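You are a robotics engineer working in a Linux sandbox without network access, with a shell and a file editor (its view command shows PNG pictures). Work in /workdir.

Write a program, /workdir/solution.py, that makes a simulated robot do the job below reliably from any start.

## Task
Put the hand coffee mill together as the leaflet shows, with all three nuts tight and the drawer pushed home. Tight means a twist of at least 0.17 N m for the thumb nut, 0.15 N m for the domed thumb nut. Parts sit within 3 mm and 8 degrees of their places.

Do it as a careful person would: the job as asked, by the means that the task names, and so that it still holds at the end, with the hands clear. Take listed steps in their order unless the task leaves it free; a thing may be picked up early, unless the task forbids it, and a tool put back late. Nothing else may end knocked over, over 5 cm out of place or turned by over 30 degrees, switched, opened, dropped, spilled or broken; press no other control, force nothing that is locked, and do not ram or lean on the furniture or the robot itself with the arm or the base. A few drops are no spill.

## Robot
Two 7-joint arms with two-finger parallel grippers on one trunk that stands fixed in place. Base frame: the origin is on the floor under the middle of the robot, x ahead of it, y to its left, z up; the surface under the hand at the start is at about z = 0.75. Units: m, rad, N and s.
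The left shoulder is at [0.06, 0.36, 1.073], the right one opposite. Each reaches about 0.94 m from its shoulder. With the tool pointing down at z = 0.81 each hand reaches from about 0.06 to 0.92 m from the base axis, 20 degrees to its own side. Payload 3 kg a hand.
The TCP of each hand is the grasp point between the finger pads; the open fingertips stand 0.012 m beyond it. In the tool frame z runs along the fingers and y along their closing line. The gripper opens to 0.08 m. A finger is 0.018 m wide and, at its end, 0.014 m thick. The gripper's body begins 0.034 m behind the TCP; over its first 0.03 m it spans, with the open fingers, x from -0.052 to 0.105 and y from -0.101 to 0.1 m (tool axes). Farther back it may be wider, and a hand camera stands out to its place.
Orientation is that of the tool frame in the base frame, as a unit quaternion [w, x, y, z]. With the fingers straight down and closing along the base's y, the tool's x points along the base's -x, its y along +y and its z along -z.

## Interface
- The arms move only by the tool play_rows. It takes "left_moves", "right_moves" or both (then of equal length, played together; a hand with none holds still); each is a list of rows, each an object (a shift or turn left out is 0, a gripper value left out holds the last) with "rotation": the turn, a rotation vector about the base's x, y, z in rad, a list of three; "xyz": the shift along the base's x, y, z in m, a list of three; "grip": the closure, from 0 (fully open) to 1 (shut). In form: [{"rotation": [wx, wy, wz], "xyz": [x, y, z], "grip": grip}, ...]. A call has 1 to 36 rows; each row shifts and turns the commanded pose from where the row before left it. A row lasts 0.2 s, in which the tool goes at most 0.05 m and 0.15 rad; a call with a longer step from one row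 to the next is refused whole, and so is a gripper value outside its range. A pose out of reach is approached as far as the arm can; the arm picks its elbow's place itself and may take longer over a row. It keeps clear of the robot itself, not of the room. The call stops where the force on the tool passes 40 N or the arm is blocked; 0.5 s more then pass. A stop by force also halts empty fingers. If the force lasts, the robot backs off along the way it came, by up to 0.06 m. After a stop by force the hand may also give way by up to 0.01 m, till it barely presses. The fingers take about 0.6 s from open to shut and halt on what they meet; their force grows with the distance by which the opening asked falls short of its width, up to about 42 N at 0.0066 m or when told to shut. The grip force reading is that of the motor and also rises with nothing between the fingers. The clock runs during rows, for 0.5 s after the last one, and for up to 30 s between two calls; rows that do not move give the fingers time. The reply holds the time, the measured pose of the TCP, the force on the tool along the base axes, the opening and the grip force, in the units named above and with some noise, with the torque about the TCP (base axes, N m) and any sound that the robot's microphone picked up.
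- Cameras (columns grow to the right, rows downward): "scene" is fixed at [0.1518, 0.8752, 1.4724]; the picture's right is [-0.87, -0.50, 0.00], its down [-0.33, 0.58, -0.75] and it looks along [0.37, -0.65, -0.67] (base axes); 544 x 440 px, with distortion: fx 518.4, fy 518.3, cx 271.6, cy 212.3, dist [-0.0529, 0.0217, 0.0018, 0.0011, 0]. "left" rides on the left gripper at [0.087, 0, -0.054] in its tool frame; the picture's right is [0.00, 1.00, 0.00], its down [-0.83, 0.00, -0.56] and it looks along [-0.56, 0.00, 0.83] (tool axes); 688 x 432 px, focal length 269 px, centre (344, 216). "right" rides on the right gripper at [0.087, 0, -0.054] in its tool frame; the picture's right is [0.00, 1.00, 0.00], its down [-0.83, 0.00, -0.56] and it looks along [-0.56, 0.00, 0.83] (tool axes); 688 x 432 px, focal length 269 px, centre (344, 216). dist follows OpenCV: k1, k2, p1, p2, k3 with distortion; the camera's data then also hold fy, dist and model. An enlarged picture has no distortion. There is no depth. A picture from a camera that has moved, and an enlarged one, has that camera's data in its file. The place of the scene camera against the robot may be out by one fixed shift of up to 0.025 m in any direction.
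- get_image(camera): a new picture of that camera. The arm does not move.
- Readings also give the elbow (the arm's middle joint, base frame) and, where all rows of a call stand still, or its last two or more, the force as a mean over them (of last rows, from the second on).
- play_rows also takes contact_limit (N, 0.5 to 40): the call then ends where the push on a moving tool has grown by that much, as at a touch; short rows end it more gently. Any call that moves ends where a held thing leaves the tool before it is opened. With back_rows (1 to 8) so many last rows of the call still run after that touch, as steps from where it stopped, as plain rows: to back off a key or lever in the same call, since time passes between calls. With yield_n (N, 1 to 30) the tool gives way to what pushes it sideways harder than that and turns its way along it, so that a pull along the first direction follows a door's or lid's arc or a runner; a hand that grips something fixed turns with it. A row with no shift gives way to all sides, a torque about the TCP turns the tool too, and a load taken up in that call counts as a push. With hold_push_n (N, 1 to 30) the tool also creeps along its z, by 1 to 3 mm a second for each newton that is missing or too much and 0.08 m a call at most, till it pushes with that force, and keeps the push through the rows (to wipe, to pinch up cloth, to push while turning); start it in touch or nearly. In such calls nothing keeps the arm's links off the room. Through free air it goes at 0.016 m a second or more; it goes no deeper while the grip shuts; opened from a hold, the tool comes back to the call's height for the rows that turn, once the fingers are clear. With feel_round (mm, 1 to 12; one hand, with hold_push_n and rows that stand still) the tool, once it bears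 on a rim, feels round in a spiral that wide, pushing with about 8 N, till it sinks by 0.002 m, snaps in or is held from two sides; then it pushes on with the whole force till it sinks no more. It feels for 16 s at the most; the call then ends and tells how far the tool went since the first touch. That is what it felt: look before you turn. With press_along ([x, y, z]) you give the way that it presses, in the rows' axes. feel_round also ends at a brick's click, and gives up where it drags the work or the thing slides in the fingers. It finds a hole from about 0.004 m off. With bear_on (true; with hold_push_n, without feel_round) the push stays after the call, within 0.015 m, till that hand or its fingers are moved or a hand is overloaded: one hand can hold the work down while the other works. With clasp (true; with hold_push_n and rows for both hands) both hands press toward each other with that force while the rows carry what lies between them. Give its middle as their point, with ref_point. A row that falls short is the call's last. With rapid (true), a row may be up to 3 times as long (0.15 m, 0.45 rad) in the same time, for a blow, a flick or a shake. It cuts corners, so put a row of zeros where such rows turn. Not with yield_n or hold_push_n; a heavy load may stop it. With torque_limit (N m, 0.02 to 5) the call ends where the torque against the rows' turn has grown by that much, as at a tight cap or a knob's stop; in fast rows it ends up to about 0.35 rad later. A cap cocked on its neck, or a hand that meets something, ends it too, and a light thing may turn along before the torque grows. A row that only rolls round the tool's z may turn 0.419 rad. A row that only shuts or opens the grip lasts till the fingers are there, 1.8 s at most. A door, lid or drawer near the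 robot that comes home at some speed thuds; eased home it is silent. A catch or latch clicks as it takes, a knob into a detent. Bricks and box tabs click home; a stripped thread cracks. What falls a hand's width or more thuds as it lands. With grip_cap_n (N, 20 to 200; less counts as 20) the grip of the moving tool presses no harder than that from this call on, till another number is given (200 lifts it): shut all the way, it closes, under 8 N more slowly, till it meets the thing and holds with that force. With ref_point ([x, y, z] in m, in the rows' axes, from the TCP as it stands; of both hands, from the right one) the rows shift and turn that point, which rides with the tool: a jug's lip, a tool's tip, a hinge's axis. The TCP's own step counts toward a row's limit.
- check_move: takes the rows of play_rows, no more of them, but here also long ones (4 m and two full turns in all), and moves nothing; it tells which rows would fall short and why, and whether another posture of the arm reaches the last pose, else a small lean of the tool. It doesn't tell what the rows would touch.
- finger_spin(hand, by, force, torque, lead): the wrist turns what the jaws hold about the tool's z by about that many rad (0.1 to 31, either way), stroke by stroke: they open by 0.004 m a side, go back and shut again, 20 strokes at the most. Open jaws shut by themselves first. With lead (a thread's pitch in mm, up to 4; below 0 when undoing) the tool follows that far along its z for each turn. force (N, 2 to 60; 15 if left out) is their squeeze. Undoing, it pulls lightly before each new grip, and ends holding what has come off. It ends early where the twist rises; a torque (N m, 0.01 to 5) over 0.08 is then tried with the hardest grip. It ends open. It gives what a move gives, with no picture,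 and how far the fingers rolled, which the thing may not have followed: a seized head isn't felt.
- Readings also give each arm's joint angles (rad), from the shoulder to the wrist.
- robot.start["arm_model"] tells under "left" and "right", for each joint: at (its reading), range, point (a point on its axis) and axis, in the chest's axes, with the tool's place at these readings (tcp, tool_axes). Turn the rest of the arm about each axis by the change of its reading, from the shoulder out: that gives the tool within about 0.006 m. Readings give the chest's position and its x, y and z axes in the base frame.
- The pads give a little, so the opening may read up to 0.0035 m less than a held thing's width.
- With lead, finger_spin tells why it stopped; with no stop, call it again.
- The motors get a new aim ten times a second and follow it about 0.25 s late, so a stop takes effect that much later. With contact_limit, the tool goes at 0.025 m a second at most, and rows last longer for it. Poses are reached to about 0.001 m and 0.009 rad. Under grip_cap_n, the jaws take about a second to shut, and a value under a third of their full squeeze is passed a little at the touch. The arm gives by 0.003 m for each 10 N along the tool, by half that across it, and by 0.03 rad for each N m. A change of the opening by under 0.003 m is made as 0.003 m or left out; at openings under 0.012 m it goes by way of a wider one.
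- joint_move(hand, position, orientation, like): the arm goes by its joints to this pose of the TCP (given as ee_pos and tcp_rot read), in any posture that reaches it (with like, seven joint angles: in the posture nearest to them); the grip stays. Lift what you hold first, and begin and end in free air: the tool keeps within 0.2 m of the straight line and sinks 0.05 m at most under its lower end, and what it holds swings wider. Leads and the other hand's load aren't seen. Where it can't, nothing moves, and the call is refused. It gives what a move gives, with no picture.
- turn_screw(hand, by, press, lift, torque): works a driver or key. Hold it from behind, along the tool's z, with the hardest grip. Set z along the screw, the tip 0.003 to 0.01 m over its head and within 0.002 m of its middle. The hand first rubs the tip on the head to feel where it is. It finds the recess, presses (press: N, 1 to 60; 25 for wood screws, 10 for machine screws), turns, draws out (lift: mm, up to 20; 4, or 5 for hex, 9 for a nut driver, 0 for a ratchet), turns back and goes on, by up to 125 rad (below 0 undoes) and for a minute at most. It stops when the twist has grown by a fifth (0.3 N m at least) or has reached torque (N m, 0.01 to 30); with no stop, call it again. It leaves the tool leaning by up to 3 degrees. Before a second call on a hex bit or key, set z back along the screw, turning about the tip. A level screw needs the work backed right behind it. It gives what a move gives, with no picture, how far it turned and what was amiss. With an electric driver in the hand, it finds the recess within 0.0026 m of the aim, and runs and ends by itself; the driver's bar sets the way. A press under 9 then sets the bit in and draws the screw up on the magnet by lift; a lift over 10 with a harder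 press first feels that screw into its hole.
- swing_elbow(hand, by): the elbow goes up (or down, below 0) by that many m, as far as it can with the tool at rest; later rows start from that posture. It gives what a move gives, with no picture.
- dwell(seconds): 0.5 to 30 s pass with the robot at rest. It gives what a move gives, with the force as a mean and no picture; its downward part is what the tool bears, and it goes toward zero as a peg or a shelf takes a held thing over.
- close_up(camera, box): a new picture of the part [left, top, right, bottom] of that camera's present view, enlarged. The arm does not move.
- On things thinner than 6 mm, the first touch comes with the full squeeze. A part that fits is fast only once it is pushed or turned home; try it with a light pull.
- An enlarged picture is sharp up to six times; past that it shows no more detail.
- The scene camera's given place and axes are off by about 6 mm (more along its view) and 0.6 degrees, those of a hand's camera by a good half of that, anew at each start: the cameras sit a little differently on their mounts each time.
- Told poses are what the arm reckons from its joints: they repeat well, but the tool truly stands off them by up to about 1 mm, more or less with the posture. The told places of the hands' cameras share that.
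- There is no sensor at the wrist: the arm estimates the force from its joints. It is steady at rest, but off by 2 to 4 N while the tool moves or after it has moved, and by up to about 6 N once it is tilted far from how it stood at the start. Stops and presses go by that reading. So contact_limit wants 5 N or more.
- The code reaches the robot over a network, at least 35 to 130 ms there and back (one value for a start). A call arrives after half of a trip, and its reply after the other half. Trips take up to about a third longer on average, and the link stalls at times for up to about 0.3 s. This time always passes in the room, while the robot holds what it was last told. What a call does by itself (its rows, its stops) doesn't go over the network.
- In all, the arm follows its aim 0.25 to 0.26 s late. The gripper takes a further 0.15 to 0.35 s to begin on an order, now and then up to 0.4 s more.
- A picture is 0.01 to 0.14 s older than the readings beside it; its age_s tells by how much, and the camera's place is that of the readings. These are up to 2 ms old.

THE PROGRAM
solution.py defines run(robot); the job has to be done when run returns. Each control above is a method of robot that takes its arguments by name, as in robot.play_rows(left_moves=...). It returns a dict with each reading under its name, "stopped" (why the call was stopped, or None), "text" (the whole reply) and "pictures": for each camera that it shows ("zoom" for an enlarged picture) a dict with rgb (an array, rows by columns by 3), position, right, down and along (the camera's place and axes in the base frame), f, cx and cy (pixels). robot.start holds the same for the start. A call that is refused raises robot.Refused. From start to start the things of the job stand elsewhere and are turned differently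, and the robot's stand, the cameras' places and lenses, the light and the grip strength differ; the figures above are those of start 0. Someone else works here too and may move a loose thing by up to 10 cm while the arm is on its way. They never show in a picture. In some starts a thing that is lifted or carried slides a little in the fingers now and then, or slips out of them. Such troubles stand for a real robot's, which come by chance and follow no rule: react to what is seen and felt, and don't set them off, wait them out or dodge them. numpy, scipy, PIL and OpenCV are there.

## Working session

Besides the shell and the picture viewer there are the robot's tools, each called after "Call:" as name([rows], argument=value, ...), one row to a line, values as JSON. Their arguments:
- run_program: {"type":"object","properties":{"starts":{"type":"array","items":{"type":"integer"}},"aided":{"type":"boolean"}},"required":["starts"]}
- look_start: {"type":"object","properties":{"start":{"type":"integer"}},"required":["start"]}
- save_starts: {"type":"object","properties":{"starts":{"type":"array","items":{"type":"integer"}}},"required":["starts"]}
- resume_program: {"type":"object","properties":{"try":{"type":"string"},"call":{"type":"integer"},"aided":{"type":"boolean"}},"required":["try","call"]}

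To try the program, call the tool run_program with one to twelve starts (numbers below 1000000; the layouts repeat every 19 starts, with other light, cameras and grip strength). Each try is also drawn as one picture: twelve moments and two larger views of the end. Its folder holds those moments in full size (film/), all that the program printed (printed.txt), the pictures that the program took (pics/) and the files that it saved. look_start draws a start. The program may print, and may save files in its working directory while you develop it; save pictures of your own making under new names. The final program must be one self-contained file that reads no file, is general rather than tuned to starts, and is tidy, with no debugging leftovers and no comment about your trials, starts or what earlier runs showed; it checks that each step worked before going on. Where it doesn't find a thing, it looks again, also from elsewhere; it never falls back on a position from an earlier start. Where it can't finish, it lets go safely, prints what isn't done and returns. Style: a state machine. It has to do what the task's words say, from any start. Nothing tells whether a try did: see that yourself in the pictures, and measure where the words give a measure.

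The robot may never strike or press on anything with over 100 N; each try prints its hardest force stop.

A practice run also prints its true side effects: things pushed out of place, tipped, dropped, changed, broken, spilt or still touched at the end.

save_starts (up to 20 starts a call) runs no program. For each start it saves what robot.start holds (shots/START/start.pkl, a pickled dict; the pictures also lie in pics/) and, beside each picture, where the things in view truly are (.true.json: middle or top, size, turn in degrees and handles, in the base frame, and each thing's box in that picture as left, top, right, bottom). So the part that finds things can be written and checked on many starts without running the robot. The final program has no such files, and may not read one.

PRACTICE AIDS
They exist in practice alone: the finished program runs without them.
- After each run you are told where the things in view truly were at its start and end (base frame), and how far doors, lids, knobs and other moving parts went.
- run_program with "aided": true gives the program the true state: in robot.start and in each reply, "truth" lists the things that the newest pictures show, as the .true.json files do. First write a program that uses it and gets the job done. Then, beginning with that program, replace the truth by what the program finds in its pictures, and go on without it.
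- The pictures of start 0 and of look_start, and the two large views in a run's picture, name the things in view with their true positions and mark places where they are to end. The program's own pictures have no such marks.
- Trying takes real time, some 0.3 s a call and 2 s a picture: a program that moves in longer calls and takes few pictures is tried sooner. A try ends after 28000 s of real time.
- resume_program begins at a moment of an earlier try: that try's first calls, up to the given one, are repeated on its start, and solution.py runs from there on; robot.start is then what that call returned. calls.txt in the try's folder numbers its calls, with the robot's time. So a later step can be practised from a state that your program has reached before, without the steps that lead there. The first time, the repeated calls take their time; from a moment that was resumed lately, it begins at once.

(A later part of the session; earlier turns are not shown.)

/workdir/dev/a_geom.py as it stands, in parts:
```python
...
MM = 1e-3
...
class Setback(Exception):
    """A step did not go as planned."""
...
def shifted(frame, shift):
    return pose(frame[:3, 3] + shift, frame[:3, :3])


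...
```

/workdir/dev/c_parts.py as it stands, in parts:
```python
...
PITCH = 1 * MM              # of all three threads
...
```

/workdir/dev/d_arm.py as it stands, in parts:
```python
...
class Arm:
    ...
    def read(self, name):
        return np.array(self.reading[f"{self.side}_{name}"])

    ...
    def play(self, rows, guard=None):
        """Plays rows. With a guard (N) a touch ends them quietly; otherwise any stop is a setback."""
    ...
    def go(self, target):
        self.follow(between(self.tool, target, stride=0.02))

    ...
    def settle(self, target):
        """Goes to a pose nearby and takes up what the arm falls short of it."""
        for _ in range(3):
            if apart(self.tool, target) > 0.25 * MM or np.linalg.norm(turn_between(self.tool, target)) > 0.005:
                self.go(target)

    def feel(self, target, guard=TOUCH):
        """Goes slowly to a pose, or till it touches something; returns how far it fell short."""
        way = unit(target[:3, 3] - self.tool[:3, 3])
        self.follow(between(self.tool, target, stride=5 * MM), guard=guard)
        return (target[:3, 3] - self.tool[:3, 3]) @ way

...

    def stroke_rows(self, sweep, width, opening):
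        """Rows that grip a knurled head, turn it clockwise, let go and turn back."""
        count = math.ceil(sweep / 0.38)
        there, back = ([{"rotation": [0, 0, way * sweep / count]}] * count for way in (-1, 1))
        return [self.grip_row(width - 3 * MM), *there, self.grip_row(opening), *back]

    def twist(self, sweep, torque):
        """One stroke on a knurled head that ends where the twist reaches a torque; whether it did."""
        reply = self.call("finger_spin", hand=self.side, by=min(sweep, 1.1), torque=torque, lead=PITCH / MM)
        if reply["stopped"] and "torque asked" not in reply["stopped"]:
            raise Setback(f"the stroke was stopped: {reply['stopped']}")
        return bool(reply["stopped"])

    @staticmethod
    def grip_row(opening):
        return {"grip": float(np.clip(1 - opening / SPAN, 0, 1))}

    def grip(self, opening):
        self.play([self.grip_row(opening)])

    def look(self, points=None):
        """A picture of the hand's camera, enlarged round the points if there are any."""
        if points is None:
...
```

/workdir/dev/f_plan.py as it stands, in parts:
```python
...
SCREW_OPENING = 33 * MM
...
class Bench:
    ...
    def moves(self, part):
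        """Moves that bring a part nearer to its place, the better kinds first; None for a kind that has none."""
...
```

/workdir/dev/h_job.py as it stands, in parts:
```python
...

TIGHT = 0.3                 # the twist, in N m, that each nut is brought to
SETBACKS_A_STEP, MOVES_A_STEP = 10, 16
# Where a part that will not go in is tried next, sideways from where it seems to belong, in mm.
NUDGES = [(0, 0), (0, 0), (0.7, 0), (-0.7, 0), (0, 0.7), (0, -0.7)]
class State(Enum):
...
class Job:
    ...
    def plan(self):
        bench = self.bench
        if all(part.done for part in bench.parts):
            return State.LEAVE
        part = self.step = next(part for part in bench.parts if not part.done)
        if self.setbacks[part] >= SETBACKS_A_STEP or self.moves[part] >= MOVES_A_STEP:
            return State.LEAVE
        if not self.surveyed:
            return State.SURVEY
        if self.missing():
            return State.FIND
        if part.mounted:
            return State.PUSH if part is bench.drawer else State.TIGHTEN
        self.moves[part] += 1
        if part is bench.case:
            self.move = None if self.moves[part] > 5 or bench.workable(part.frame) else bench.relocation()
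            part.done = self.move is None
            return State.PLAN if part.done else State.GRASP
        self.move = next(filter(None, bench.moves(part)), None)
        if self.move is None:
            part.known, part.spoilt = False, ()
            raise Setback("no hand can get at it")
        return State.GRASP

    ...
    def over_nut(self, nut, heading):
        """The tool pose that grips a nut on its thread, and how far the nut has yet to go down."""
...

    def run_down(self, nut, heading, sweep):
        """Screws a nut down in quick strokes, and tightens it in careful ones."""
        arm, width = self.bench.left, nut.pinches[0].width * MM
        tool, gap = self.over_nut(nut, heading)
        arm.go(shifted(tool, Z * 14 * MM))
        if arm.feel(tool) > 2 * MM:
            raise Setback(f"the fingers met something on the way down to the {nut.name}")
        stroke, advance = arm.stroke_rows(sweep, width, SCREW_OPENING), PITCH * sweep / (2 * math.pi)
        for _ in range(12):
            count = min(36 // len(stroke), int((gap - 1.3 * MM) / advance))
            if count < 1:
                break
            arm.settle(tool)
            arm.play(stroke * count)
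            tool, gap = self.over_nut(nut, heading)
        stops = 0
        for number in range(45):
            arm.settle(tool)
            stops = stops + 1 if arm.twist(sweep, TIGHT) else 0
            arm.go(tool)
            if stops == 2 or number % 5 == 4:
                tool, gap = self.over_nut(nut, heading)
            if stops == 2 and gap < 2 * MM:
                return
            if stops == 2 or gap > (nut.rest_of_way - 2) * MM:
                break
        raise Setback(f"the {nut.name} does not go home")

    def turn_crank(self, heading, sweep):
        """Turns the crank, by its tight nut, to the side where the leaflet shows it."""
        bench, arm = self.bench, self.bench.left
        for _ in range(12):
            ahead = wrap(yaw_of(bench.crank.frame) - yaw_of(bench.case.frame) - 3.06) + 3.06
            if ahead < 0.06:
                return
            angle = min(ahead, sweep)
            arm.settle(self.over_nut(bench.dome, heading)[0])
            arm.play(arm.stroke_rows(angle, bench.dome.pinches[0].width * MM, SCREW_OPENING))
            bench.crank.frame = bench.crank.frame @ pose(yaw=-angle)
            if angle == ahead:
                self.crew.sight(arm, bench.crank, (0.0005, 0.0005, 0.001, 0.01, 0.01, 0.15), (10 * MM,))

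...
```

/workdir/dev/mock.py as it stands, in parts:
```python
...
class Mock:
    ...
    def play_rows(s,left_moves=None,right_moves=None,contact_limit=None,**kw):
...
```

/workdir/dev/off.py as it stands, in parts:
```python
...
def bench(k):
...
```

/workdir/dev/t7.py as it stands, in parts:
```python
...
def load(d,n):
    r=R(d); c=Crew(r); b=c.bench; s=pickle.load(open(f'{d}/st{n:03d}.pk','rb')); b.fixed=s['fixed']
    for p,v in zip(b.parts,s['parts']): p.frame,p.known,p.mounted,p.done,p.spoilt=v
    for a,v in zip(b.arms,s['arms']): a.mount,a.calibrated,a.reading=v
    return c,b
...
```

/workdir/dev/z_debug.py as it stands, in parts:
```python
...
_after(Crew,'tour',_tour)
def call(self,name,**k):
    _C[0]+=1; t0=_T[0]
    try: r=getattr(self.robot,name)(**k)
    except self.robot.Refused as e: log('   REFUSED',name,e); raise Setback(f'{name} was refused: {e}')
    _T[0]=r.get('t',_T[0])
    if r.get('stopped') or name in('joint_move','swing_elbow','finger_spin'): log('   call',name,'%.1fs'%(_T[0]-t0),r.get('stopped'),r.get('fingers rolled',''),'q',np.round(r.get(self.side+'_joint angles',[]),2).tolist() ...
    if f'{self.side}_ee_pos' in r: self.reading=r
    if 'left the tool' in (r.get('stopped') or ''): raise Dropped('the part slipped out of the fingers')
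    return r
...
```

```bash
cd /workdir; sed -n 222,240p runs/020_start39/calls.txt | cut -c1-200; ls runs/020_start39 | grep -v "^d[0-9]" | head -30; cat dev/x5.py; du -sh runs; df -h /workdir | tail -1
```

```text
222 327.6 s play_rows
223 327.7 s close_up
224 327.8 s close_up
225 328.6 s play_rows
226 329.5 s play_rows
227 330.3 s play_rows
228 333.2 s play_rows
229 333.3 s close_up
230 333.4 s close_up
231 334.4 s play_rows
232 335.2 s play_rows
233 336.0 s play_rows
234 343.4 s finger_spin
235 345.8 s play_rows
236 346.6 s play_rows
237 347.3 s play_rows
238 348.1 s play_rows
239 355.6 s finger_spin
240 357.9 s play_rows
calls.txt
film
film.png
log.txt
pics
printed.txt
solution.py
st047.pk
st066.pk
st094.pk
st1194.pk
st123.pk
st1439.pk
st159.pk
st1685.pk
st177.pk
st1924.pk
st2165.pk
st2403.pk
st2644.pk
st464.pk
st706.pk
st954.pk
start.pk
tour.pk

def run(robot):
    a=Arm(robot,'left'); b=Arm(robot,'right'); out=[]
    def jm(arm,T):
        q=arm.solve(T); w=Rotation.from_matrix(T[:3,:3]).as_quat()
        arm.call('joint_move',hand=arm.side,position=T[:3,3].tolist(),orientation=[w[3],*w[:3]],like=q.tolist())
    def station(p,h,lean):
        T=stance((0,0,0),h,lean); return shifted(T,np.array(p)-(T@CAMERA)[:3,3])
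    jm(b,stance([.35,-.45,1.15],0))
    for p,h,t in (((.5,.47,1.2),0,.46),((.5,.03,1.2),0,.46),((.62,.03,1.2),-math.pi-.3,.85),((.62,.47,1.2),-math.pi+.1,.85)):
        T=station(p,h,t); jm(a,T)
        for d in (0*X,.07*X,.07*Y):
            a.go(shifted(T,d),stride=.04)
            r=robot.get_image(camera='left'); out.append(r['pictures']['left']); out[-1]['truth']=r['truth']
    for d in out: d['rgb']=cv2.imencode('.png',d['rgb'])[1]
    pickle.dump((out,robot.start['truth']),open('survey.pk','wb'))
1.7G	runs
/dev/vda        252G  3.2G   79G   4% /
```

```bash
cd /workdir; python3 - <<'E'
import pickle
s=pickle.load(open('runs/020_start39/start.pk','rb'))
print(s.keys())
t=s.get('truth')
print(type(t))
import json
print(json.dumps(t)[:1800])
E
```

```text
dict_keys(['stopped', 'text', 't', 'left_ee_pos', 'left_tcp_rot', 'left_ft_force', 'left_wrist_torque', 'left_opening', 'left_finger_force', 'left_joint angles', 'left_elbow', 'right_ee_pos', 'right_tcp_rot', 'right_ft_force', 'right_wrist_torque', 'right_opening', 'right_finger_force', 'right_joint angles', 'right_elbow', 'chest position', 'chest axes', 'truth', 'pictures', 'arm_model'])
<class 'list'>
[{"name": "mill case", "centre": [0.762, 0.296, 0.802], "size": [0.148, 0.148, 0.105], "yaw": -173.0, "tilt": 0, "foot_top_z": [0.75, 0.855]}, {"name": "burr spindle", "centre": [0.595, 0.226, 0.808], "size": [0.034, 0.034, 0.117], "yaw": 99.0, "tilt": 0, "foot_top_z": [0.75, 0.867]}, {"name": "ring burr", "centre": [0.505, 0.415, 0.765], "size": [0.065, 0.047, 0.031], "yaw": 16.0, "tilt": 0, "foot_top_z": [0.75, 0.781]}, {"name": "hopper", "centre": [0.659, 0.554, 0.777], "size": [0.186, 0.082, 0.054], "yaw": 93.0, "tilt": 0, "foot_top_z": [0.75, 0.804]}, {"name": "thrust collar", "centre": [0.67, 0.421, 0.754],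 "size": [0.032, 0.032, 0.008], "yaw": 147.0, "tilt": 0, "foot_top_z": [0.75, 0.758]}, {"name": "crank", "centre": [0.773, 0.014, 0.769], "size": [0.108, 0.026, 0.038], "yaw": 175.0, "tilt": 0, "foot_top_z": [0.75, 0.788]}, {"name": "grounds drawer", "centre": [0.533, 0.049, 0.771], "size": [0.09, 0.143, 0.042], "yaw": 93.0, "tilt": 0, "foot_top_z": [0.75, 0.792]}, {"name": "thumb nut", "centre": [0.58, 0.327, 0.759], "size": [0.025, 0.025, 0.018], "yaw": 117.0, "tilt": 0, "foot_top_z": [0.75, 0.768]}, {"name": "thumb nut", "centre": [0.576, 0.43, 0.759], "size": [0.025, 0.025, 0.018], "yaw": 60.0, "tilt": 0, "foot_top_z": [0.75, 0.768]}, {"name": "domed thumb nut", "centre": [0.565, 0.161, 0.76], "size": [0.025, 0.025, 0.02], "yaw": -77.0, "tilt": 0, "foot_top_z": [0.75, 0.769]}, {"name": "vanilla syrup", "centre": [0.678, -0.115, 0.816], "size": [0.05, 0.05, 0.132], "yaw": -84.0, "tilt": 0, "foot_top_z": [0.75, 0.882]}, {"name": "mint syrup", "centre": [0.608, -0.19, 0.816], "size": [0.05, 0.05, 0.132], "yaw": -87.0, "tilt": 0, "foot_top_z": [0.75, 0.882]}, {"name": "cherry syrup", "centre": [0.768, -0.195, 0.816], "size": [0.05, 0.05, 0.132], "yaw": -98.0, "t
```

```bash
cd /workdir; cat > solution.py <<'E'
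import numpy as np
from scipy.spatial.transform import Rotation as R
def run(robot):
    r0=robot.start
    p0=np.array(r0['left_ee_pos']); w,x,y,z=r0['left_tcp_rot']; R0=R.from_quat([x,y,z,w])
    def nut():
        r=robot.get_image(camera='left')
        n=min((t for t in r['truth'] if t['name']=='thumb nut'),key=lambda t:np.linalg.norm(np.array(t['centre'])-p0))
        c=[t for t in r['truth'] if t['name']=='mill case']
        return 'nut z %.3f yaw %.0f case %s'%(n['centre'][2],n['yaw'],c and c[0]['yaw'])
    def back(r,dz=0):
        w,x,y,z=r['left_tcp_rot']; v=(R0*R.from_quat([x,y,z,w]).inv()).as_rotvec(); d=p0+[0,0,dz]-r['left_ee_pos']
        n=max(1,int(np.ceil(np.linalg.norm(v)/0.14)))
        return robot.play_rows(left_moves=[dict(rotation=(v/n).tolist(),xyz=(d/n).tolist(),grip=1-33/80)]*n)
    print(nut())
    stops=0
    for k in range(14):
        t=robot.dwell(seconds=0.5)['t']
        r=robot.finger_spin(hand='left',by=1.1,force=60,torque=0.22,lead=1.0)
        print(k,'%.1fs'%(r['t']-t),(r['stopped'] or '-')[-22:],r.get('fingers rolled'),'op',r['left_opening'],nut())
        if k==0: print(r['text'])
        back(r,-min(k+1,7)*0.00017)
        stops+=bool(r['stopped'])
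        if stops==4: break
    for k in range(3):
        r=robot.play_rows(left_moves=[dict(grip=1.0)]); M=[r['left_wrist_torque'][2]]; F=r['left_finger_force']
        for j in range(5):
            r=robot.play_rows(left_moves=[dict(rotation=[0,0,-0.05])]*2+[{}]*2); M.append(r['left_wrist_torque'][2])
        D=[robot.dwell(seconds=1.0)['left_wrist_torque'][2] for j in range(4)]
        if k==0: print(r['text'])
        r=robot.play_rows(left_moves=[dict(grip=1-33/80)])
        E=[robot.dwell(seconds=1.0)['left_wrist_torque'][2] for j in range(3)]
        print('own',F,M,D,E,nut())
        back(r,-0.0012)
E
python3 -m py_compile solution.py; rm -rf __pycache__
```

```text
(no output)
```

Call:
resume_program(try="020_start39", call=233, aided=true)

```text
start 39: the program ran to its end; ended at 505 s after 81 calls; force stops 0; side effects: none; picture: runs/021_start39/film.png
truly, at the start (base frame, m): mill case middle [0.762, 0.296, 0.802], turned -173.0 degrees; burr spindle middle [0.595, 0.226, 0.808], turned 99.0 degrees; ring burr middle [0.505, 0.415, 0.765], turned 16.0 degrees; hopper middle [0.659, 0.554, 0.777], turned 93.0 degrees; thrust collar middle [0.67, 0.421, 0.754], turned 147.0 degrees; crank middle [0.773, 0.014, 0.769], turned 175.0 degrees; grounds drawer middle [0.533, 0.049, 0.771], turned 93.0 degrees; thumb nut middle [0.58, 0.327, 0.759], turned 117.0 degrees; thumb nut middle [0.576, 0.43, 0.759], turned 60.0 degrees; domed thumb nut middle [0.565, 0.161, 0.76], turned -77.0 degrees; vanilla syrup middle [0.678, -0.115, 0.816], turned -84.0 degrees; mint syrup middle [0.608, -0.19, 0.816], turned -87.0 degrees; cherry syrup middle [0.768, -0.195, 0.816], turned -98.0 degrees
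truly, at the end (base frame, m): mill case middle [0.706, 0.234, 0.802], turned -171.0 degrees; burr spindle middle [0.706, 0.234, 0.862], turned 32.0 degrees; ring burr middle [0.706, 0.234, 0.832], turned -171.0 degrees; hopper middle [0.706, 0.234, 0.864], turned 54.0 degrees; thrust collar middle [0.67, 0.421, 0.754], turned 147.0 degrees; crank middle [0.773, 0.014, 0.769], turned 175.0 degrees; grounds drawer middle [0.533, 0.049, 0.771], turned 93.0 degrees; thumb nut middle [0.657, 0.168, 0.85], turned 119.0 degrees; thumb nut middle [0.576, 0.43, 0.759], turned 60.0 degrees; domed thumb nut middle [0.565, 0.161, 0.76], turned -77.0 degrees; vanilla syrup middle [0.678, -0.115, 0.816], turned -84.0 degrees; mill leaflet middle [0.967, 0.31, 0.883], turned -90.0 degrees; mint syrup middle [0.608, -0.19, 0.816], turned -87.0 degrees; cherry syrup middle [0.768, -0.195, 0.816], turned -98.0 degrees
04]
left_tcp_rot: [0.002, -0.196, 0.981, 0.001]
left_ft_force: [0.1, 0.4, -0.8]
left_mean force: [0.01, 0.56, -0.74]
left_wrist_torque: [-0.43, -0.07, 0.16]
left_opening: 0.0382
left_finger_force: 0.1
left_joint angles: [0.517, 0.527, -0.215, 1.922, 0.159, 0.707, 0.604]
left_elbow: [0.2678, 0.2619, 1.3049]
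right_ee_pos: [0.3501, -0.4491, 1.1505]
right_tcp_rot: [0.0, 0.0, 1.0, 0.0]
right_ft_force: [1.3, -0.4, 0.4]
right_mean force: [1.31, -0.46, 0.32]
right_wrist_torque: [0.03, 0.1, 0.03]
right_opening: 0.08
right_finger_force: 0.1
right_joint angles: [0.038, -0.859, -0.25, 2.58, -0.192, 1.408, -0.096]
right_elbow: [-0.1259, -0.3881, 1.34]
chest position: [0.0001, -0.0, 1.073]
chest axes: [[1.0, 0.0, 0.0], [0.0, 1.0, 0.0], [0.0, 0.0, 1.0]]
fingers rolled: 1.1
strokes: 2
1 7.2s - 1.1 op 0.038 nut z 0.850 yaw -74 case -171.0
2 7.1s - 1.1 op 0.0377 nut z 0.850 yaw -138 case -171.0
3 7.1s - 1.1 op 0.0375 nut z 0.850 yaw 159 case -171.0
4 13.6s o the torque asked for 0.367 op 0.0375 nut z 0.850 yaw 130 case -171.0
5 12.6s o the torque asked for 0.017 op 0.0377 nut z 0.850 yaw 129 case -171.0
6 12.7s o the torque asked for 0.035 op 0.0377 nut z 0.850 yaw 127 case -171.0
7 13.0s o the torque asked for 0.035 op 0.0377 nut z 0.850 yaw 127 case -171.0
t: 447.8
left_ee_pos: [0.6578, 0.1681, 0.86]
left_tcp_rot: [-0.003, -0.479, 0.878, -0.002]
left_ft_force: [0.0, -0.1, 0.8]
left_mean force: [-0.71, -0.14, 1.0]
left_wrist_torque: [-0.01, -0.17, 0.06]
left_opening: 0.0242
left_finger_force: 33.1
left_joint angles: [0.485, 0.527, -0.183, 1.916, 0.152, 0.71, 1.208]
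left_elbow: [0.2699, 0.2672, 1.305]
right_ee_pos: [0.3501, -0.4491, 1.1505]
right_tcp_rot: [0.0, 0.0, 1.0, 0.0]
right_ft_force: [1.0, 0.5, -1.0]
right_mean force: [1.04, 0.54, -0.93]
right_wrist_torque: [-0.03, -0.04, -0.15]
right_opening: 0.08
right_finger_force: 0.0
right_joint angles: [0.038, -0.859, -0.25, 2.58, -0.192, 1.408, -0.096]
right_elbow: [-0.1261, -0.387, 1.3401]
left joints allow a turn about the tool's z of: [5.585, -1.396]
chest position: [0.0001, -0.0, 1.073]
chest axes: [[1.0, 0.0, 0.0], [0.0, 1.0, 0.0], [0.0, 0.0, 1.0]]
own 32.9 [0.07, 0.27, 0.36, 0.42, 0.3, 0.06] [-0.02, -0.09, 0.01, -0.06] [-0.03, -0.03, -0.03] nut z 0.850 yaw 121 case -171.0
own 32.8 [0.13, 0.01, 0.33, 0.18, 0.22, 0.14] [-0.05, 0.03, -0.06, -0.04] [0.0, -0.01, -0.01] nut z 0.850 yaw 120 case -171.0
own 32.8 [0.21, -0.01, 0.18, 0.38, 0.22, 0.05] [0.09, 0.04, -0.02, -0.08] [-0.01, 0.0, -0.01] nut z 0.850 yaw 119 case -171.0
```

```bash
cd /workdir; python3 - <<'E'
import re
p='dev/d_arm.py'; s=open(p).read()
a=s.index('    def stroke_rows'); b=s.index('    @staticmethod\n    def grip_row')
s=s[:a]+'''    def stroke_rows(self, sweep, width, opening):
        """Rows that grip a knurled head as hard as the fingers can, turn it clockwise, let go and turn back."""
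        count = math.ceil(sweep / 0.38)
        there, back = ([{"rotation": [0, 0, way * sweep / count]}] * count for way in (-1, 1))
        return [self.grip_row(width - 7 * MM), *there, self.grip_row(opening), *back]

    def withstands(self, torque):
        """Whether the knurled head between the fingers takes this twist without turning on."""
        reply = self.call("finger_spin", hand=self.side, by=0.7, force=60, torque=torque, lead=PITCH / MM)
        if reply["stopped"] and "torque asked" not in reply["stopped"]:
            raise Setback(f"the stroke was stopped: {reply['stopped']}")
        return bool(reply["stopped"]) and abs(reply["fingers rolled"]) < 0.3

'''+s[b:]
open(p,'w').write(s)
p='dev/h_job.py'; s=open(p).read()
a=s.index('    def run_down'); b=s.index('    def turn_crank')
s=s[:a]+'''    def run_down(self, nut, heading, sweep):
        """Screws a nut on till it has come home and the fingers slip on it, then tries whether it is tight."""
        arm = self.bench.left
        tool, gap = self.over_nut(nut, heading)
        arm.go(shifted(tool, Z * 14 * MM))
        if arm.feel(tool) > 2 * MM:
            raise Setback(f"the fingers met something on the way down to the {nut.name}")
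        stroke, gaps = arm.stroke_rows(sweep, nut.pinches[0].width * MM, SCREW_OPENING), [gap]
        while len(gaps) < 7 or gaps[-7] - gaps[-1] > 1 * MM:
            arm.settle(tool)
            arm.play(stroke * (36 // len(stroke)))
            tool, gap = self.over_nut(nut, heading)
            gaps.append(gap)
            if max(gaps[-3:]) < HOME:
                arm.settle(tool)
                tight = arm.withstands(TIGHT)
                arm.go(tool)
                if tight:
                    return
        raise Setback(f"the {nut.name} does not go home")

'''+s[b:]
s=s.replace('''TIGHT = 0.3                 # the twist, in N m, that each nut is brought to
SETBACKS_A_STEP, MOVES_A_STEP = 10, 16
''','''TIGHT = 0.2                 # the twist, in N m, that each nut has to withstand
HOME = 1.5 * MM             # how near to its seat a nut has to be seen
SETBACKS_A_STEP, MOVES_A_STEP = 10, 16
TIME_ALLOWED = 4000         # s
''')
s=s.replace('''        if self.setbacks[part] >= SETBACKS_A_STEP or self.moves[part] >= MOVES_A_STEP:
            return State.LEAVE
''','''        clock = max(arm.reading["t"] for arm in bench.arms)
        if self.setbacks[part] >= SETBACKS_A_STEP or self.moves[part] >= MOVES_A_STEP or clock > TIME_ALLOWED:
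            return State.LEAVE
''')
open(p,'w').write(s)
p='dev/z_debug.py'; s=open(p).read()
s=s.replace("def call(self,name,**k):\n    _C[0]+=1; t0=_T[0]\n","TIME_ALLOWED=1500; SETBACKS_A_STEP=6\ndef call(self,name,**k):\n    _C[0]+=1; t0=_T[0]\n    if _T[0]>1800 or _C[0]>1800: raise RuntimeError('cap')\n")
open(p,'w').write(s)
E
awk '/TIGHTEN/{exit} {print}' runs/020_start40/log.txt | sed -e 's/ q \[.*//' | cut -c1-200 | head -150
```

```text
   0.0 c0 SURVEY case
   4.7 c2    call swing_elbow 1.1s None 
  45.4 c38    spot case 0.11 [658.5 202.7 755.0] y98.9 t0.0 | 0.09 [659.5 198.6 751.4] y9.0 t0.2 | 0.08 [656.3 205.8 750.0] y8.4 t0.0 tint [[0.22, -0.0], [0.31, -0.1]]
  45.4 c38    calib left [ 0.34 -2.42  5.12] [ 0.0027  0.0021 -0.0082] met 0.64 [657.6 205.6 750.1] y9.7 t0.0
  45.4 c38    orient [657.6 205.6 750.1] y-170.3 t0.0 tops [0.64, 0.54] fronts [75, -52, -21, -16]
  68.6 c46    calib left [ 0.41 -3.45  5.77] [-0.0001  0.002  -0.0079] met 0.64 [657.5 205.7 749.9] y-170.3 t0.0
  68.6 c46    orient [657.5 205.7 749.9] y-170.3 t0.0 tops [0.64, 0.55] fronts [85, -74, -25, -55]
  68.6 c46    spot bottle 0.37 [557.5 -245.6 745.3] y3.5 t0.0 | 0.23 [717.7 -250.0 745.8] y-4.0 t0.0 | 0.18 [631.3 -172.9 745.0] y13.5 t0.1 | 0.15 [772.3 -247.1 745.2] y14.1 t0.0 | 0.09 [821.1 -281.6 
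  68.6 c46    spot drawer 0.29 [811.8 -94.9 750.7] y-55.1 t0.1 | 0.18 [902.3 -32.0 750.5] y124.8 t0.1 | 0.05 [496.4 466.7 749.4] y-179.3 t0.0 tint [[0.16, -0.02], [0.05, 0.02]]
  68.6 c46    spot hopper 0.25 [668.3 591.1 750.4] y136.7 t0.0 | 0.13 [668.2 591.1 750.6] y51.6 t0.0 | 0.05 [676.4 596.4 749.9] y129.0 t0.1 tint [[0.4, -1.14], [0.44, -1.34]]
  68.6 c46    spot crank 0.52 [410.4 313.6 749.4] y-64.6 t0.0 | 0.12 [676.3 368.2 749.4] y-170.4 t0.1 | 0.09 [827.4 -327.8 750.3] y94.2 t0.0 tint [[0.13, 0.03], [0.07, 0.0]]
  68.6 c46    spot ring burr 0.30 [606.1 407.5 749.8] y14.8 t0.0 | 0.22 [606.1 407.5 749.8] y55.5 t0.0 | 0.06 [724.1 408.4 750.7] y67.9 t0.0 tint [[0.17, 0.02], [0.0, -0.08]]
  68.6 c46    spot spindle 0.34 [521.7 323.6 749.7] y-0.0 t0.0 | 0.07 [808.9 221.6 749.5] y0.0 t0.1 | 0.05 [538.1 320.8 749.6] y-0.0 t0.1 tint [[0.02, -0.03], [0.03, -0.03]]
  68.6 c46    spot collar 0.39 [682.9 369.5 750.4] y0.0 t0.0 | 0.01 [844.9 413.0 751.3] y-0.0 t0.0 | 0.01 [945.2 320.7 749.8] y-0.0 t0.0 tint [[0.72, -0.06], [0.75, -0.15]]
  68.6 c46    spot first thumb nut 0.47 [469.8 48.5 749.9] y0.0 t0.0 | 0.44 [672.5 48.2 750.3] y0.0 t0.0 | 0.08 [661.1 593.5 750.8] y0.0 t0.0 tint [[0.17, -0.56], [0.19, -0.36]]
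  68.6 c46    spot second thumb nut 0.44 [672.5 48.2 750.3] y0.0 t0.0 | 0.08 [661.1 593.5 750.8] y0.0 t0.0 | 0.04 [839.9 421.9 748.6] y0.0 t0.0 tint [[0.08, -0.21], [0.13, -0.48]]
  68.6 c46    spot domed nut 0.39 [603.8 -70.2 750.0] y0.0 t0.0 | 0.17 [600.9 -60.0 750.4] y0.0 t0.0 | 0.14 [986.7 261.9 749.5] y-0.0 t0.0 tint [[-0.01, 0.06], [-0.02, 0.1]]
  68.6 c46 PLAN case
  68.6 c46 PLAN case
  68.6 c46   move left spindle at [521.7 323.6 749.7] y-0.0 t0.0 h-1.8>3.0 lean 0.00>0.00 fit cpu 0.4
  68.6 c46 GRASP spindle
 101.9 c48    fit d000 sight spindle met 0.66 d [0.7 0.1 0.1] [ 0. -0.  0.] rel [113.3 -139.1 -0.0] y170.3 t0.1
 104.5 c50    feel short -0.2 F [0.3, -0.5, 0.2] side [-0.2 -0.7 -0.2]
 108.0 c54    grip 9.9
 109.0 c56    fit d001 sight spindle met 0.75 d [-0.2 -0.   0.2] [ 0.1 -0.3 -0. ] rel [113.6 -139.8 20.2] y170.3 t0.2
 109.0 c56 CARRY spindle
 112.3 c57 SEAT spindle
 112.3 c58    fit d002 sight spindle met 0.74 d [ 0.8 -0.7 -0.2] [ 0.2  0.1 -0. ] rel [-2.0 1.5 109.8] y90.3 t0.2
 112.3 c59    fit d003 sight_case case met 0.74 d [0.9 0.3 0.2] [ 0.  -0.1 -0. ] [658.3 206.0 750.2] y-170.3 t0.1
 117.2 c63    feel short 0.3 F [-0.8, 0.4, -1.6] side [ 0.5 -0.1  0.3]
 117.2 c64    fit d004 sight spindle met 0.83 d [-0.3 -0.1  1.1] [0.1 1.  0. ] rel [0.2 -0.0 72.4] y90.3 t1.3
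 117.2 c65    fit d005 sight_case case met 0.75 d [-0.1 -0.3  0.3] [ 0.  -0.1 -0.1] [658.2 205.7 750.3] y-170.4 t0.1
 121.3 c69    feel short 1.6 F [-0.3, -0.2, 2.3] side [ 0.5 -0.7  1.7]
 122.5 c70    grip 18.9
 124.5 c72 CHECK spindle
 124.5 c73    fit d006 sight_case case met 0.73 d [-0.2  0.2  0.4] [ 0.  -0.1  0.1] [658.0 205.8 750.4] y-170.3 t0.1
 124.5 c74    fit d007 sight spindle met 0.72 d [0.1 0.8 1.1] [ 0.3  0.7 -0. ] rel [-0.7 0.4 55.8] y89.8 t0.6
 124.5 c74 PLAN spindle
 124.5 c74   move left collar at [682.9 369.5 750.4] y0.0 t0.0 h-1.6>-1.6 lean 0.00>-0.00 to [440.0 500.0 750.0] y0.0 t0.0 cpu 8.2
 124.5 c74 GRASP ring burr
 136.7 c76    fit d008 sight collar met 0.82 d [0.  0.8 0.5] [0. 0. 0.] rel [-52.2 -158.0 0.6] y170.3 t0.1
 139.2 c78    feel short 0.3 F [0.6, 0.8, 0.6] side [0.7 0.2 0.4]
 143.3 c82    grip 31.0
 144.4 c84    fit d009 sight collar met 0.86 d [ 0.2  0.1 -0.1] [ 0.  -0.1 -0. ] rel [-51.7 -157.7 20.2] y170.3 t0.1
 144.4 c84 CARRY ring burr
 147.7 c85 SET_DOWN ring burr
 147.7 c86    fit d010 sight collar met 0.88 d [-0.1 -0.2 -0.6] [0.1 0.1 0. ] [440.5 499.4 764.6] y0.0 t0.1
 150.2 c88    call play_rows 1.6s stopped in row 3 (left hand): the force on the tool changed by as much as was asked; the commanded pose now lies on the row's line, as far along as the tool got 
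 150.2 c88    feel short 1.0 F [-0.5, 0.2, 0.4] side [ 0.2 -0.1  1. ]
 151.3 c89    grip 40.9
 152.5 c91    fit d011 sight collar met 0.85 d [ 0.1 -0.4  0.7] [-0.  0. -0.] [440.3 499.6 750.7] y0.0 t0.0
 152.5 c91 PLAN ring burr
 152.5 c91   move left collar at [440.3 499.6 750.7] y0.0 t0.0 h-1.6>-1.6 lean 0.00>0.00 to [380.0 640.0 750.0] y0.0 t0.0 cpu 8.5
 152.5 c91 GRASP ring burr
 162.1 c93    fit d012 sight collar met 0.85 d [ 0.1  0.3 -0.2] [ 0.  0. -0.] [440.4 499.9 750.5] y0.0 t0.0
 164.7 c95    feel short 0.3 F [-1.7, 0.1, 0.2] side [0.2 0.2 0.3]
 168.9 c99    grip 31.0
 169.9 c101    fit d013 sight collar met 0.87 d [ 0.3 -0.4  0.2] [ 0.2 -0.2 -0. ] [440.0 499.9 770.7] y0.0 t0.1
 169.9 c101 CARRY ring burr
 172.1 c102 SET_DOWN ring burr
 172.1 c103    fit d014 sight collar met 0.84 d [-0.3  0.6 -0.3] [-0.1  0.2  0. ] [380.1 639.8 763.5] y0.0 t0.1
 176.1 c107    call play_rows 1.5s stopped in row 3 (left hand): the force on the tool changed by as much as was asked; the commanded pose now lies on the row's line, as far along as the tool got 
 176.1 c107    feel short 1.3 F [-1.0, 0.0, 0.5] side [0.  0.2 1.3]
 177.1 c108    grip 40.9
 178.3 c110    fit d015 sight collar met 0.82 d [ 0.1 -0.9  0.9] [-0.  0. -0.] [380.4 638.7 750.9] y0.0 t0.0
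 178.3 c110 PLAN ring burr
 178.3 c110   move left hopper at [668.3 591.1 750.4] y136.7 t0.0 h0.8>0.8 lean 0.00>-0.00 to [440.0 480.0 750.0] y136.7 t0.0 cpu 8.4
 178.3 c110 GRASP ring burr
 192.9 c112    call swing_elbow 1.4s None 
 192.9 c113    fit d016 sight hopper met 0.70 d [-0.9 -0.5  0.3] [-0.1 -0.  -0. ] [667.4 590.6 750.7] y136.7 t0.1
 195.5 c115    feel short 0.8 F [-0.2, 0.1, 1.1] side [0.2 0.6 0.8]
 199.1 c119    grip 21.8
 200.1 c121    fit d017 sight hopper met 0.67 d [-1.   0.8 -0. ] [ 0.1 -0.  -0. ] [666.4 591.0 770.5] y136.7 t0.1
 200.1 c121 CARRY ring burr
 202.9 c122 SET_DOWN ring burr
 202.9 c123    fit d018 sight hopper met 0.67 d [ 0.6 -0.   0.6] [-0.2  0.1 -0.1] [440.3 480.2 764.4] y136.6 t0.2
 206.8 c127    call play_rows 1.3s stopped in row 2 (left hand): the force on the tool changed by as much as was asked; the commanded pose now lies on the row's line, as far along as the tool got 
 206.8 c127    feel short 1.6 F [-0.7, -0.2, -1.1] side [ 0.4 -0.1  1.6]
 208.1 c128    grip 30.8
 209.3 c130    fit d019 sight hopper met 0.70 d [-0.4 -0.3  0.5] [-0.1 -0.1  0.5] [440.4 480.2 750.5] y137.1 t0.1
 209.3 c130 PLAN ring burr
 209.3 c130   move left hopper at [440.4 480.2 750.5] y137.1 t0.1 h0.8>0.8 lean 0.00>-0.00 to [560.0 640.0 750.2] y137.1 t0.1 cpu 8.5
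 209.3 c130 GRASP ring burr
 219.1 c132    fit d020 sight hopper met 0.72 d [-0.1 -0.  -0.1] [-0.  -0.  -0.1] [440.3 480.2 750.4] y137.0 t0.2
 221.7 c134    feel short 0.1 F [0.6, 0.8, 0.0] side [-0.5 -0.8  0.1]
 225.2 c138    grip 21.8
 226.3 c140    fit d021 sight hopper met 0.67 d [-0.5 -0.   0.6] [-0.1 -0.1  0.1] [439.3 479.9 769.6] y137.0 t0.4
 226.3 c140 CARRY ring burr
 228.7 c141 SET_DOWN ring burr
 228.7 c142    fit d022 sight hopper met 0.68 d [ 0.5  0.1 -4.7] [ 0.  -0.2 -2.1] [560.9 640.4 759.5] y134.7 t0.4
 232.4 c146    feel short 1.6 F [-0.2, -0.1, 2.9] side [ 0.4 -0.4  1.6]
 233.6 c147    grip 31.7
 234.8 c149    fit d023 sight hopper met 0.73 d [0.2 0.  0.8] [-0.1 -0.1 -0.5] [560.5 639.8 750.8] y136.8 t0.1
 234.8 c149 PLAN ring burr
 234.8 c149   move left second thumb nut at [672.5 48.2 750.3] y0.0 t0.0 h1.3>0.8 lean 0.00>0.00 to [420.0 -100.0 750.0] y-30.0 t0.0 cpu 8.6
 234.8 c149 GRASP ring burr
 249.6 c151    fit d024 sight second met 0.81 d [-0.3 -0.   0.4] [-0. -0.  0.] rel [12.5 157.7 0.3] y170.3 t0.1
 252.2 c153    feel short -0.3 F [-0.8, 0.1, -0.4] side [ 0.1 -0.1 -0.3]
 255.8 c157    grip 23.8
 256.8 c159    fit d025 sight second met 0.79 d [-1.1 -0.2  0.7] [-0.4 -0.3  0. ] rel [13.2 158.0 20.9] y170.3 t0.4
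 256.8 c159 CARRY ring burr
 259.8 c160 SET_DOWN ring burr
 259.8 c161    fit d026 sight second met 0.84 d [-0.1 -0.9  0. ] [-0.1  0.  -0. ] [420.9 -99.9 764.0] y-30.1 t0.5
 263.5 c165    feel short 2.2 F [-0.9, 0.4, 2.5] side [ 0.4 -0.4  2.2]
 264.7 c166    grip 33.7
 265.9 c168    fit d027 sight second met 0.78 d [0.6 0.7 0.6] [-0. -0. -0.] [420.8 -98.9 750.6] y-29.6 t0.0
 265.9 c168 PLAN ring burr
 265.9 c168   SETBACK no hand can get at it
 265.9 c168 RECOVER ring burr
 265.9 c168 PLAN ring burr
 265.9 c168 FIND ring burr
 285.6 c172    spot ring burr 0.31 [833.9 572.7 785.4] y-125.4 t121.3 | 0.27 [605.7 407.6 749.8] y118.2 t0.0 | 0.27 [605.7 407.6 749.8] y73.0 t0.0 tint [[-0.01, -0.01], [-0.0, -0.01]]
 299.5 c176    fit d028 examine ring met 0.11 d [ 0.4 -3.5 -1.1] [ -0.9  -1.5 -13.3] [834.3 569.2 784.3] y-140.3 t122.9
 306.3 c180    fit d029 examine ring met 0.53 d [ 0.4 -0.2  0.5] [-0.2 -0.5 -0.5] [606.1 407.4 750.3] y117.7 t0.6
 306.3 c180 PLAN ring burr
 306.3 c180   move left ring burr at [606.1 407.4 750.3] y117.7 t0.6 h1.0>-0.9 lean 0.80>0.80 fit cpu 0.3
 306.3 c180 GRASP ring burr
 311.7 c182    fit d030 sight ring met 0.58 d [-0.4  0.5  0.3] [ 0.  -0.   1.9] [605.8 407.9 750.6] y119.5 t0.6
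 314.2 c184    feel short 0.3 F [-0.7, -0.7, 0.0] side [0.3 0.  0.3]
 318.3 c188    grip 45.1
 319.3 c190    fit d031 sight ring met 0.57 d [-1.2  0.8 -0.4] [1.1 0.  0.6] [604.5 409.2 770.3] y120.1 t1.2
 319.3 c190 CARRY ring burr
 323.7 c191 SEAT ring burr
 323.7 c192    fit d032 sight ring met 0.57 d [-0.1 -1.2 -0. ] [-0.4  0.1 -0.2] rel [0.2 1.6 178.2] y179.7 t0.5
 323.7 c193    fit d033 sight_case case met 0.88 d [-0.3  0.2  0.5] [ 0.  0. -0.] [657.7 206.0 750.5] y-170.3 t0.0
 323.7 c194    square d034 [np.float64(0.49), np.float64(0.65), np.float64(0.65), np.float64(0.5)] [0.0 -0.0 154.8] y124.8 t0.0
 330.9 c198    feel short 0.0 F [0.7, 0.2, -1.7] side [-0.3  0.5  0. ]
 330.9 c199    fit d035 sight ring met 0.67 d [-0.4  0.3  0.9] [0.9 0.6 0.6] rel [0.7 -0.8 91.9] y-179.5 t1.1
 330.9 c200    fit d036 sight_case case met 0.91 d [-0.   0.1  0.6] [ 0.  0. -0.] [657.6 206.0 750.6] y-170.3 t0.0
 335.4 c204    call play_rows 1.8s stopped in row 5 (left hand): the force on the tool changed by as much as was asked; the commanded pose now lies on the row's line, as far along as the tool got 
 335.4 c204    feel short 6.2 F [0.1, 0.0, -0.2] side [ 0.1 -0.   6.2]
 336.2 c206    fit d037 sight ring met 0.64 d [0.2 0.5 0.4] [ 0.6 -0.3  0.6] rel [0.7 -0.7 90.3] y-179.3 t0.8
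 336.2 c207    fit d038 sight_case case met 0.91 d [0.3 0.1 0.4] [ 0.  0. -0.] [658.0 206.2 750.4] y-170.3 t0.0
 340.8 c211    call play_rows 1.8s stopped in row 5 (left hand): the force on the tool changed by as much as was asked; the commanded pose now lies on the row's line, as far along as the tool got 
 340.8 c211    feel short 6.6 F [0.9, 0.9, 0.5] side [-0.1  0.   6.6]
 341.6 c213    fit d039 sight ring met 0.66 d [-0.2 -0.2 -0.1] [-0.   0.3  1.5] rel [0.4 0.2 89.9] y-178.3 t0.7
 341.6 c214    fit d040 sight_case case met 0.90 d [-0.1 -0.1  0.6] [0. 0. 0.] [657.9 206.1 750.6] y-170.3 t0.0
 345.3 c217    call play_rows 1.9s stopped in row 5 (left hand): the force on the tool changed by as much as was asked; the commanded pose now lies on the row's line, as far along as the tool got 
 345.3 c217    feel short 6.2 F [0.9, 1.6, -0.6] side [ 0.  -0.4  6.2]
 346.1 c219    fit d041 sight ring met 0.66 d [-0.  -0.2 -0.4] [ 0.   0.1 -0.1] rel [-0.2 -0.7 89.4] y179.9 t0.4
 346.1 c220    fit d042 sight_case case met 0.91 d [-0.2 -0.1  0.5] [-0.  0. -0.] [657.7 206.0 750.5] y-170.3 t0.0
 351.0 c224    call play_rows 2.0s stopped in row 6 (left hand): the force on the tool changed by as much as was asked; the commanded pose now lies on the row's line, as far along as the tool got 
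 351.0 c224    feel short 5.8 F [0.6, 1.4, 0.3] side [ 0.3 -0.1  5.8]
 351.8 c226    fit d043 sight ring met 0.66 d [0.2 0.2 0.1] [-0.1 -0.2  0.4] rel [0.5 -0.3 90.8] y-179.6 t0.1
 351.8 c227    fit d044 sight_case case met 0.91 d [0.1 0.2 0.5] [ 0.  0. -0.] [657.7 206.2 750.5] y-170.3 t0.0
 356.6 c231    call play_rows 2.0s stopped in row 6 (left hand): the force on the tool changed by as much as was asked; the commanded pose now lies on the row's line, as far along as the tool got 
 356.6 c231    feel short 6.0 F [1.4, -0.5, 1.7] side [ 0.2 -0.2  6. ]
 357.4 c233    fit d045 sight ring met 0.65 d [-0.1 -0.1  0.1] [-0.1  0.   0.2] rel [0.7 -0.8 90.7] y-179.9 t0.3
 357.4 c234    fit d046 sight_case case met 0.91 d [-0.2 -0.   0.5] [ 0.  0. -0.] [657.5 206.2 750.5] y-170.3 t0.0
 362.0 c238    call play_rows 1.9s stopped in row 6 (left hand): the force on the tool changed by as much as was asked; the commanded pose now lies on the row's line, as far along as the tool got 
```

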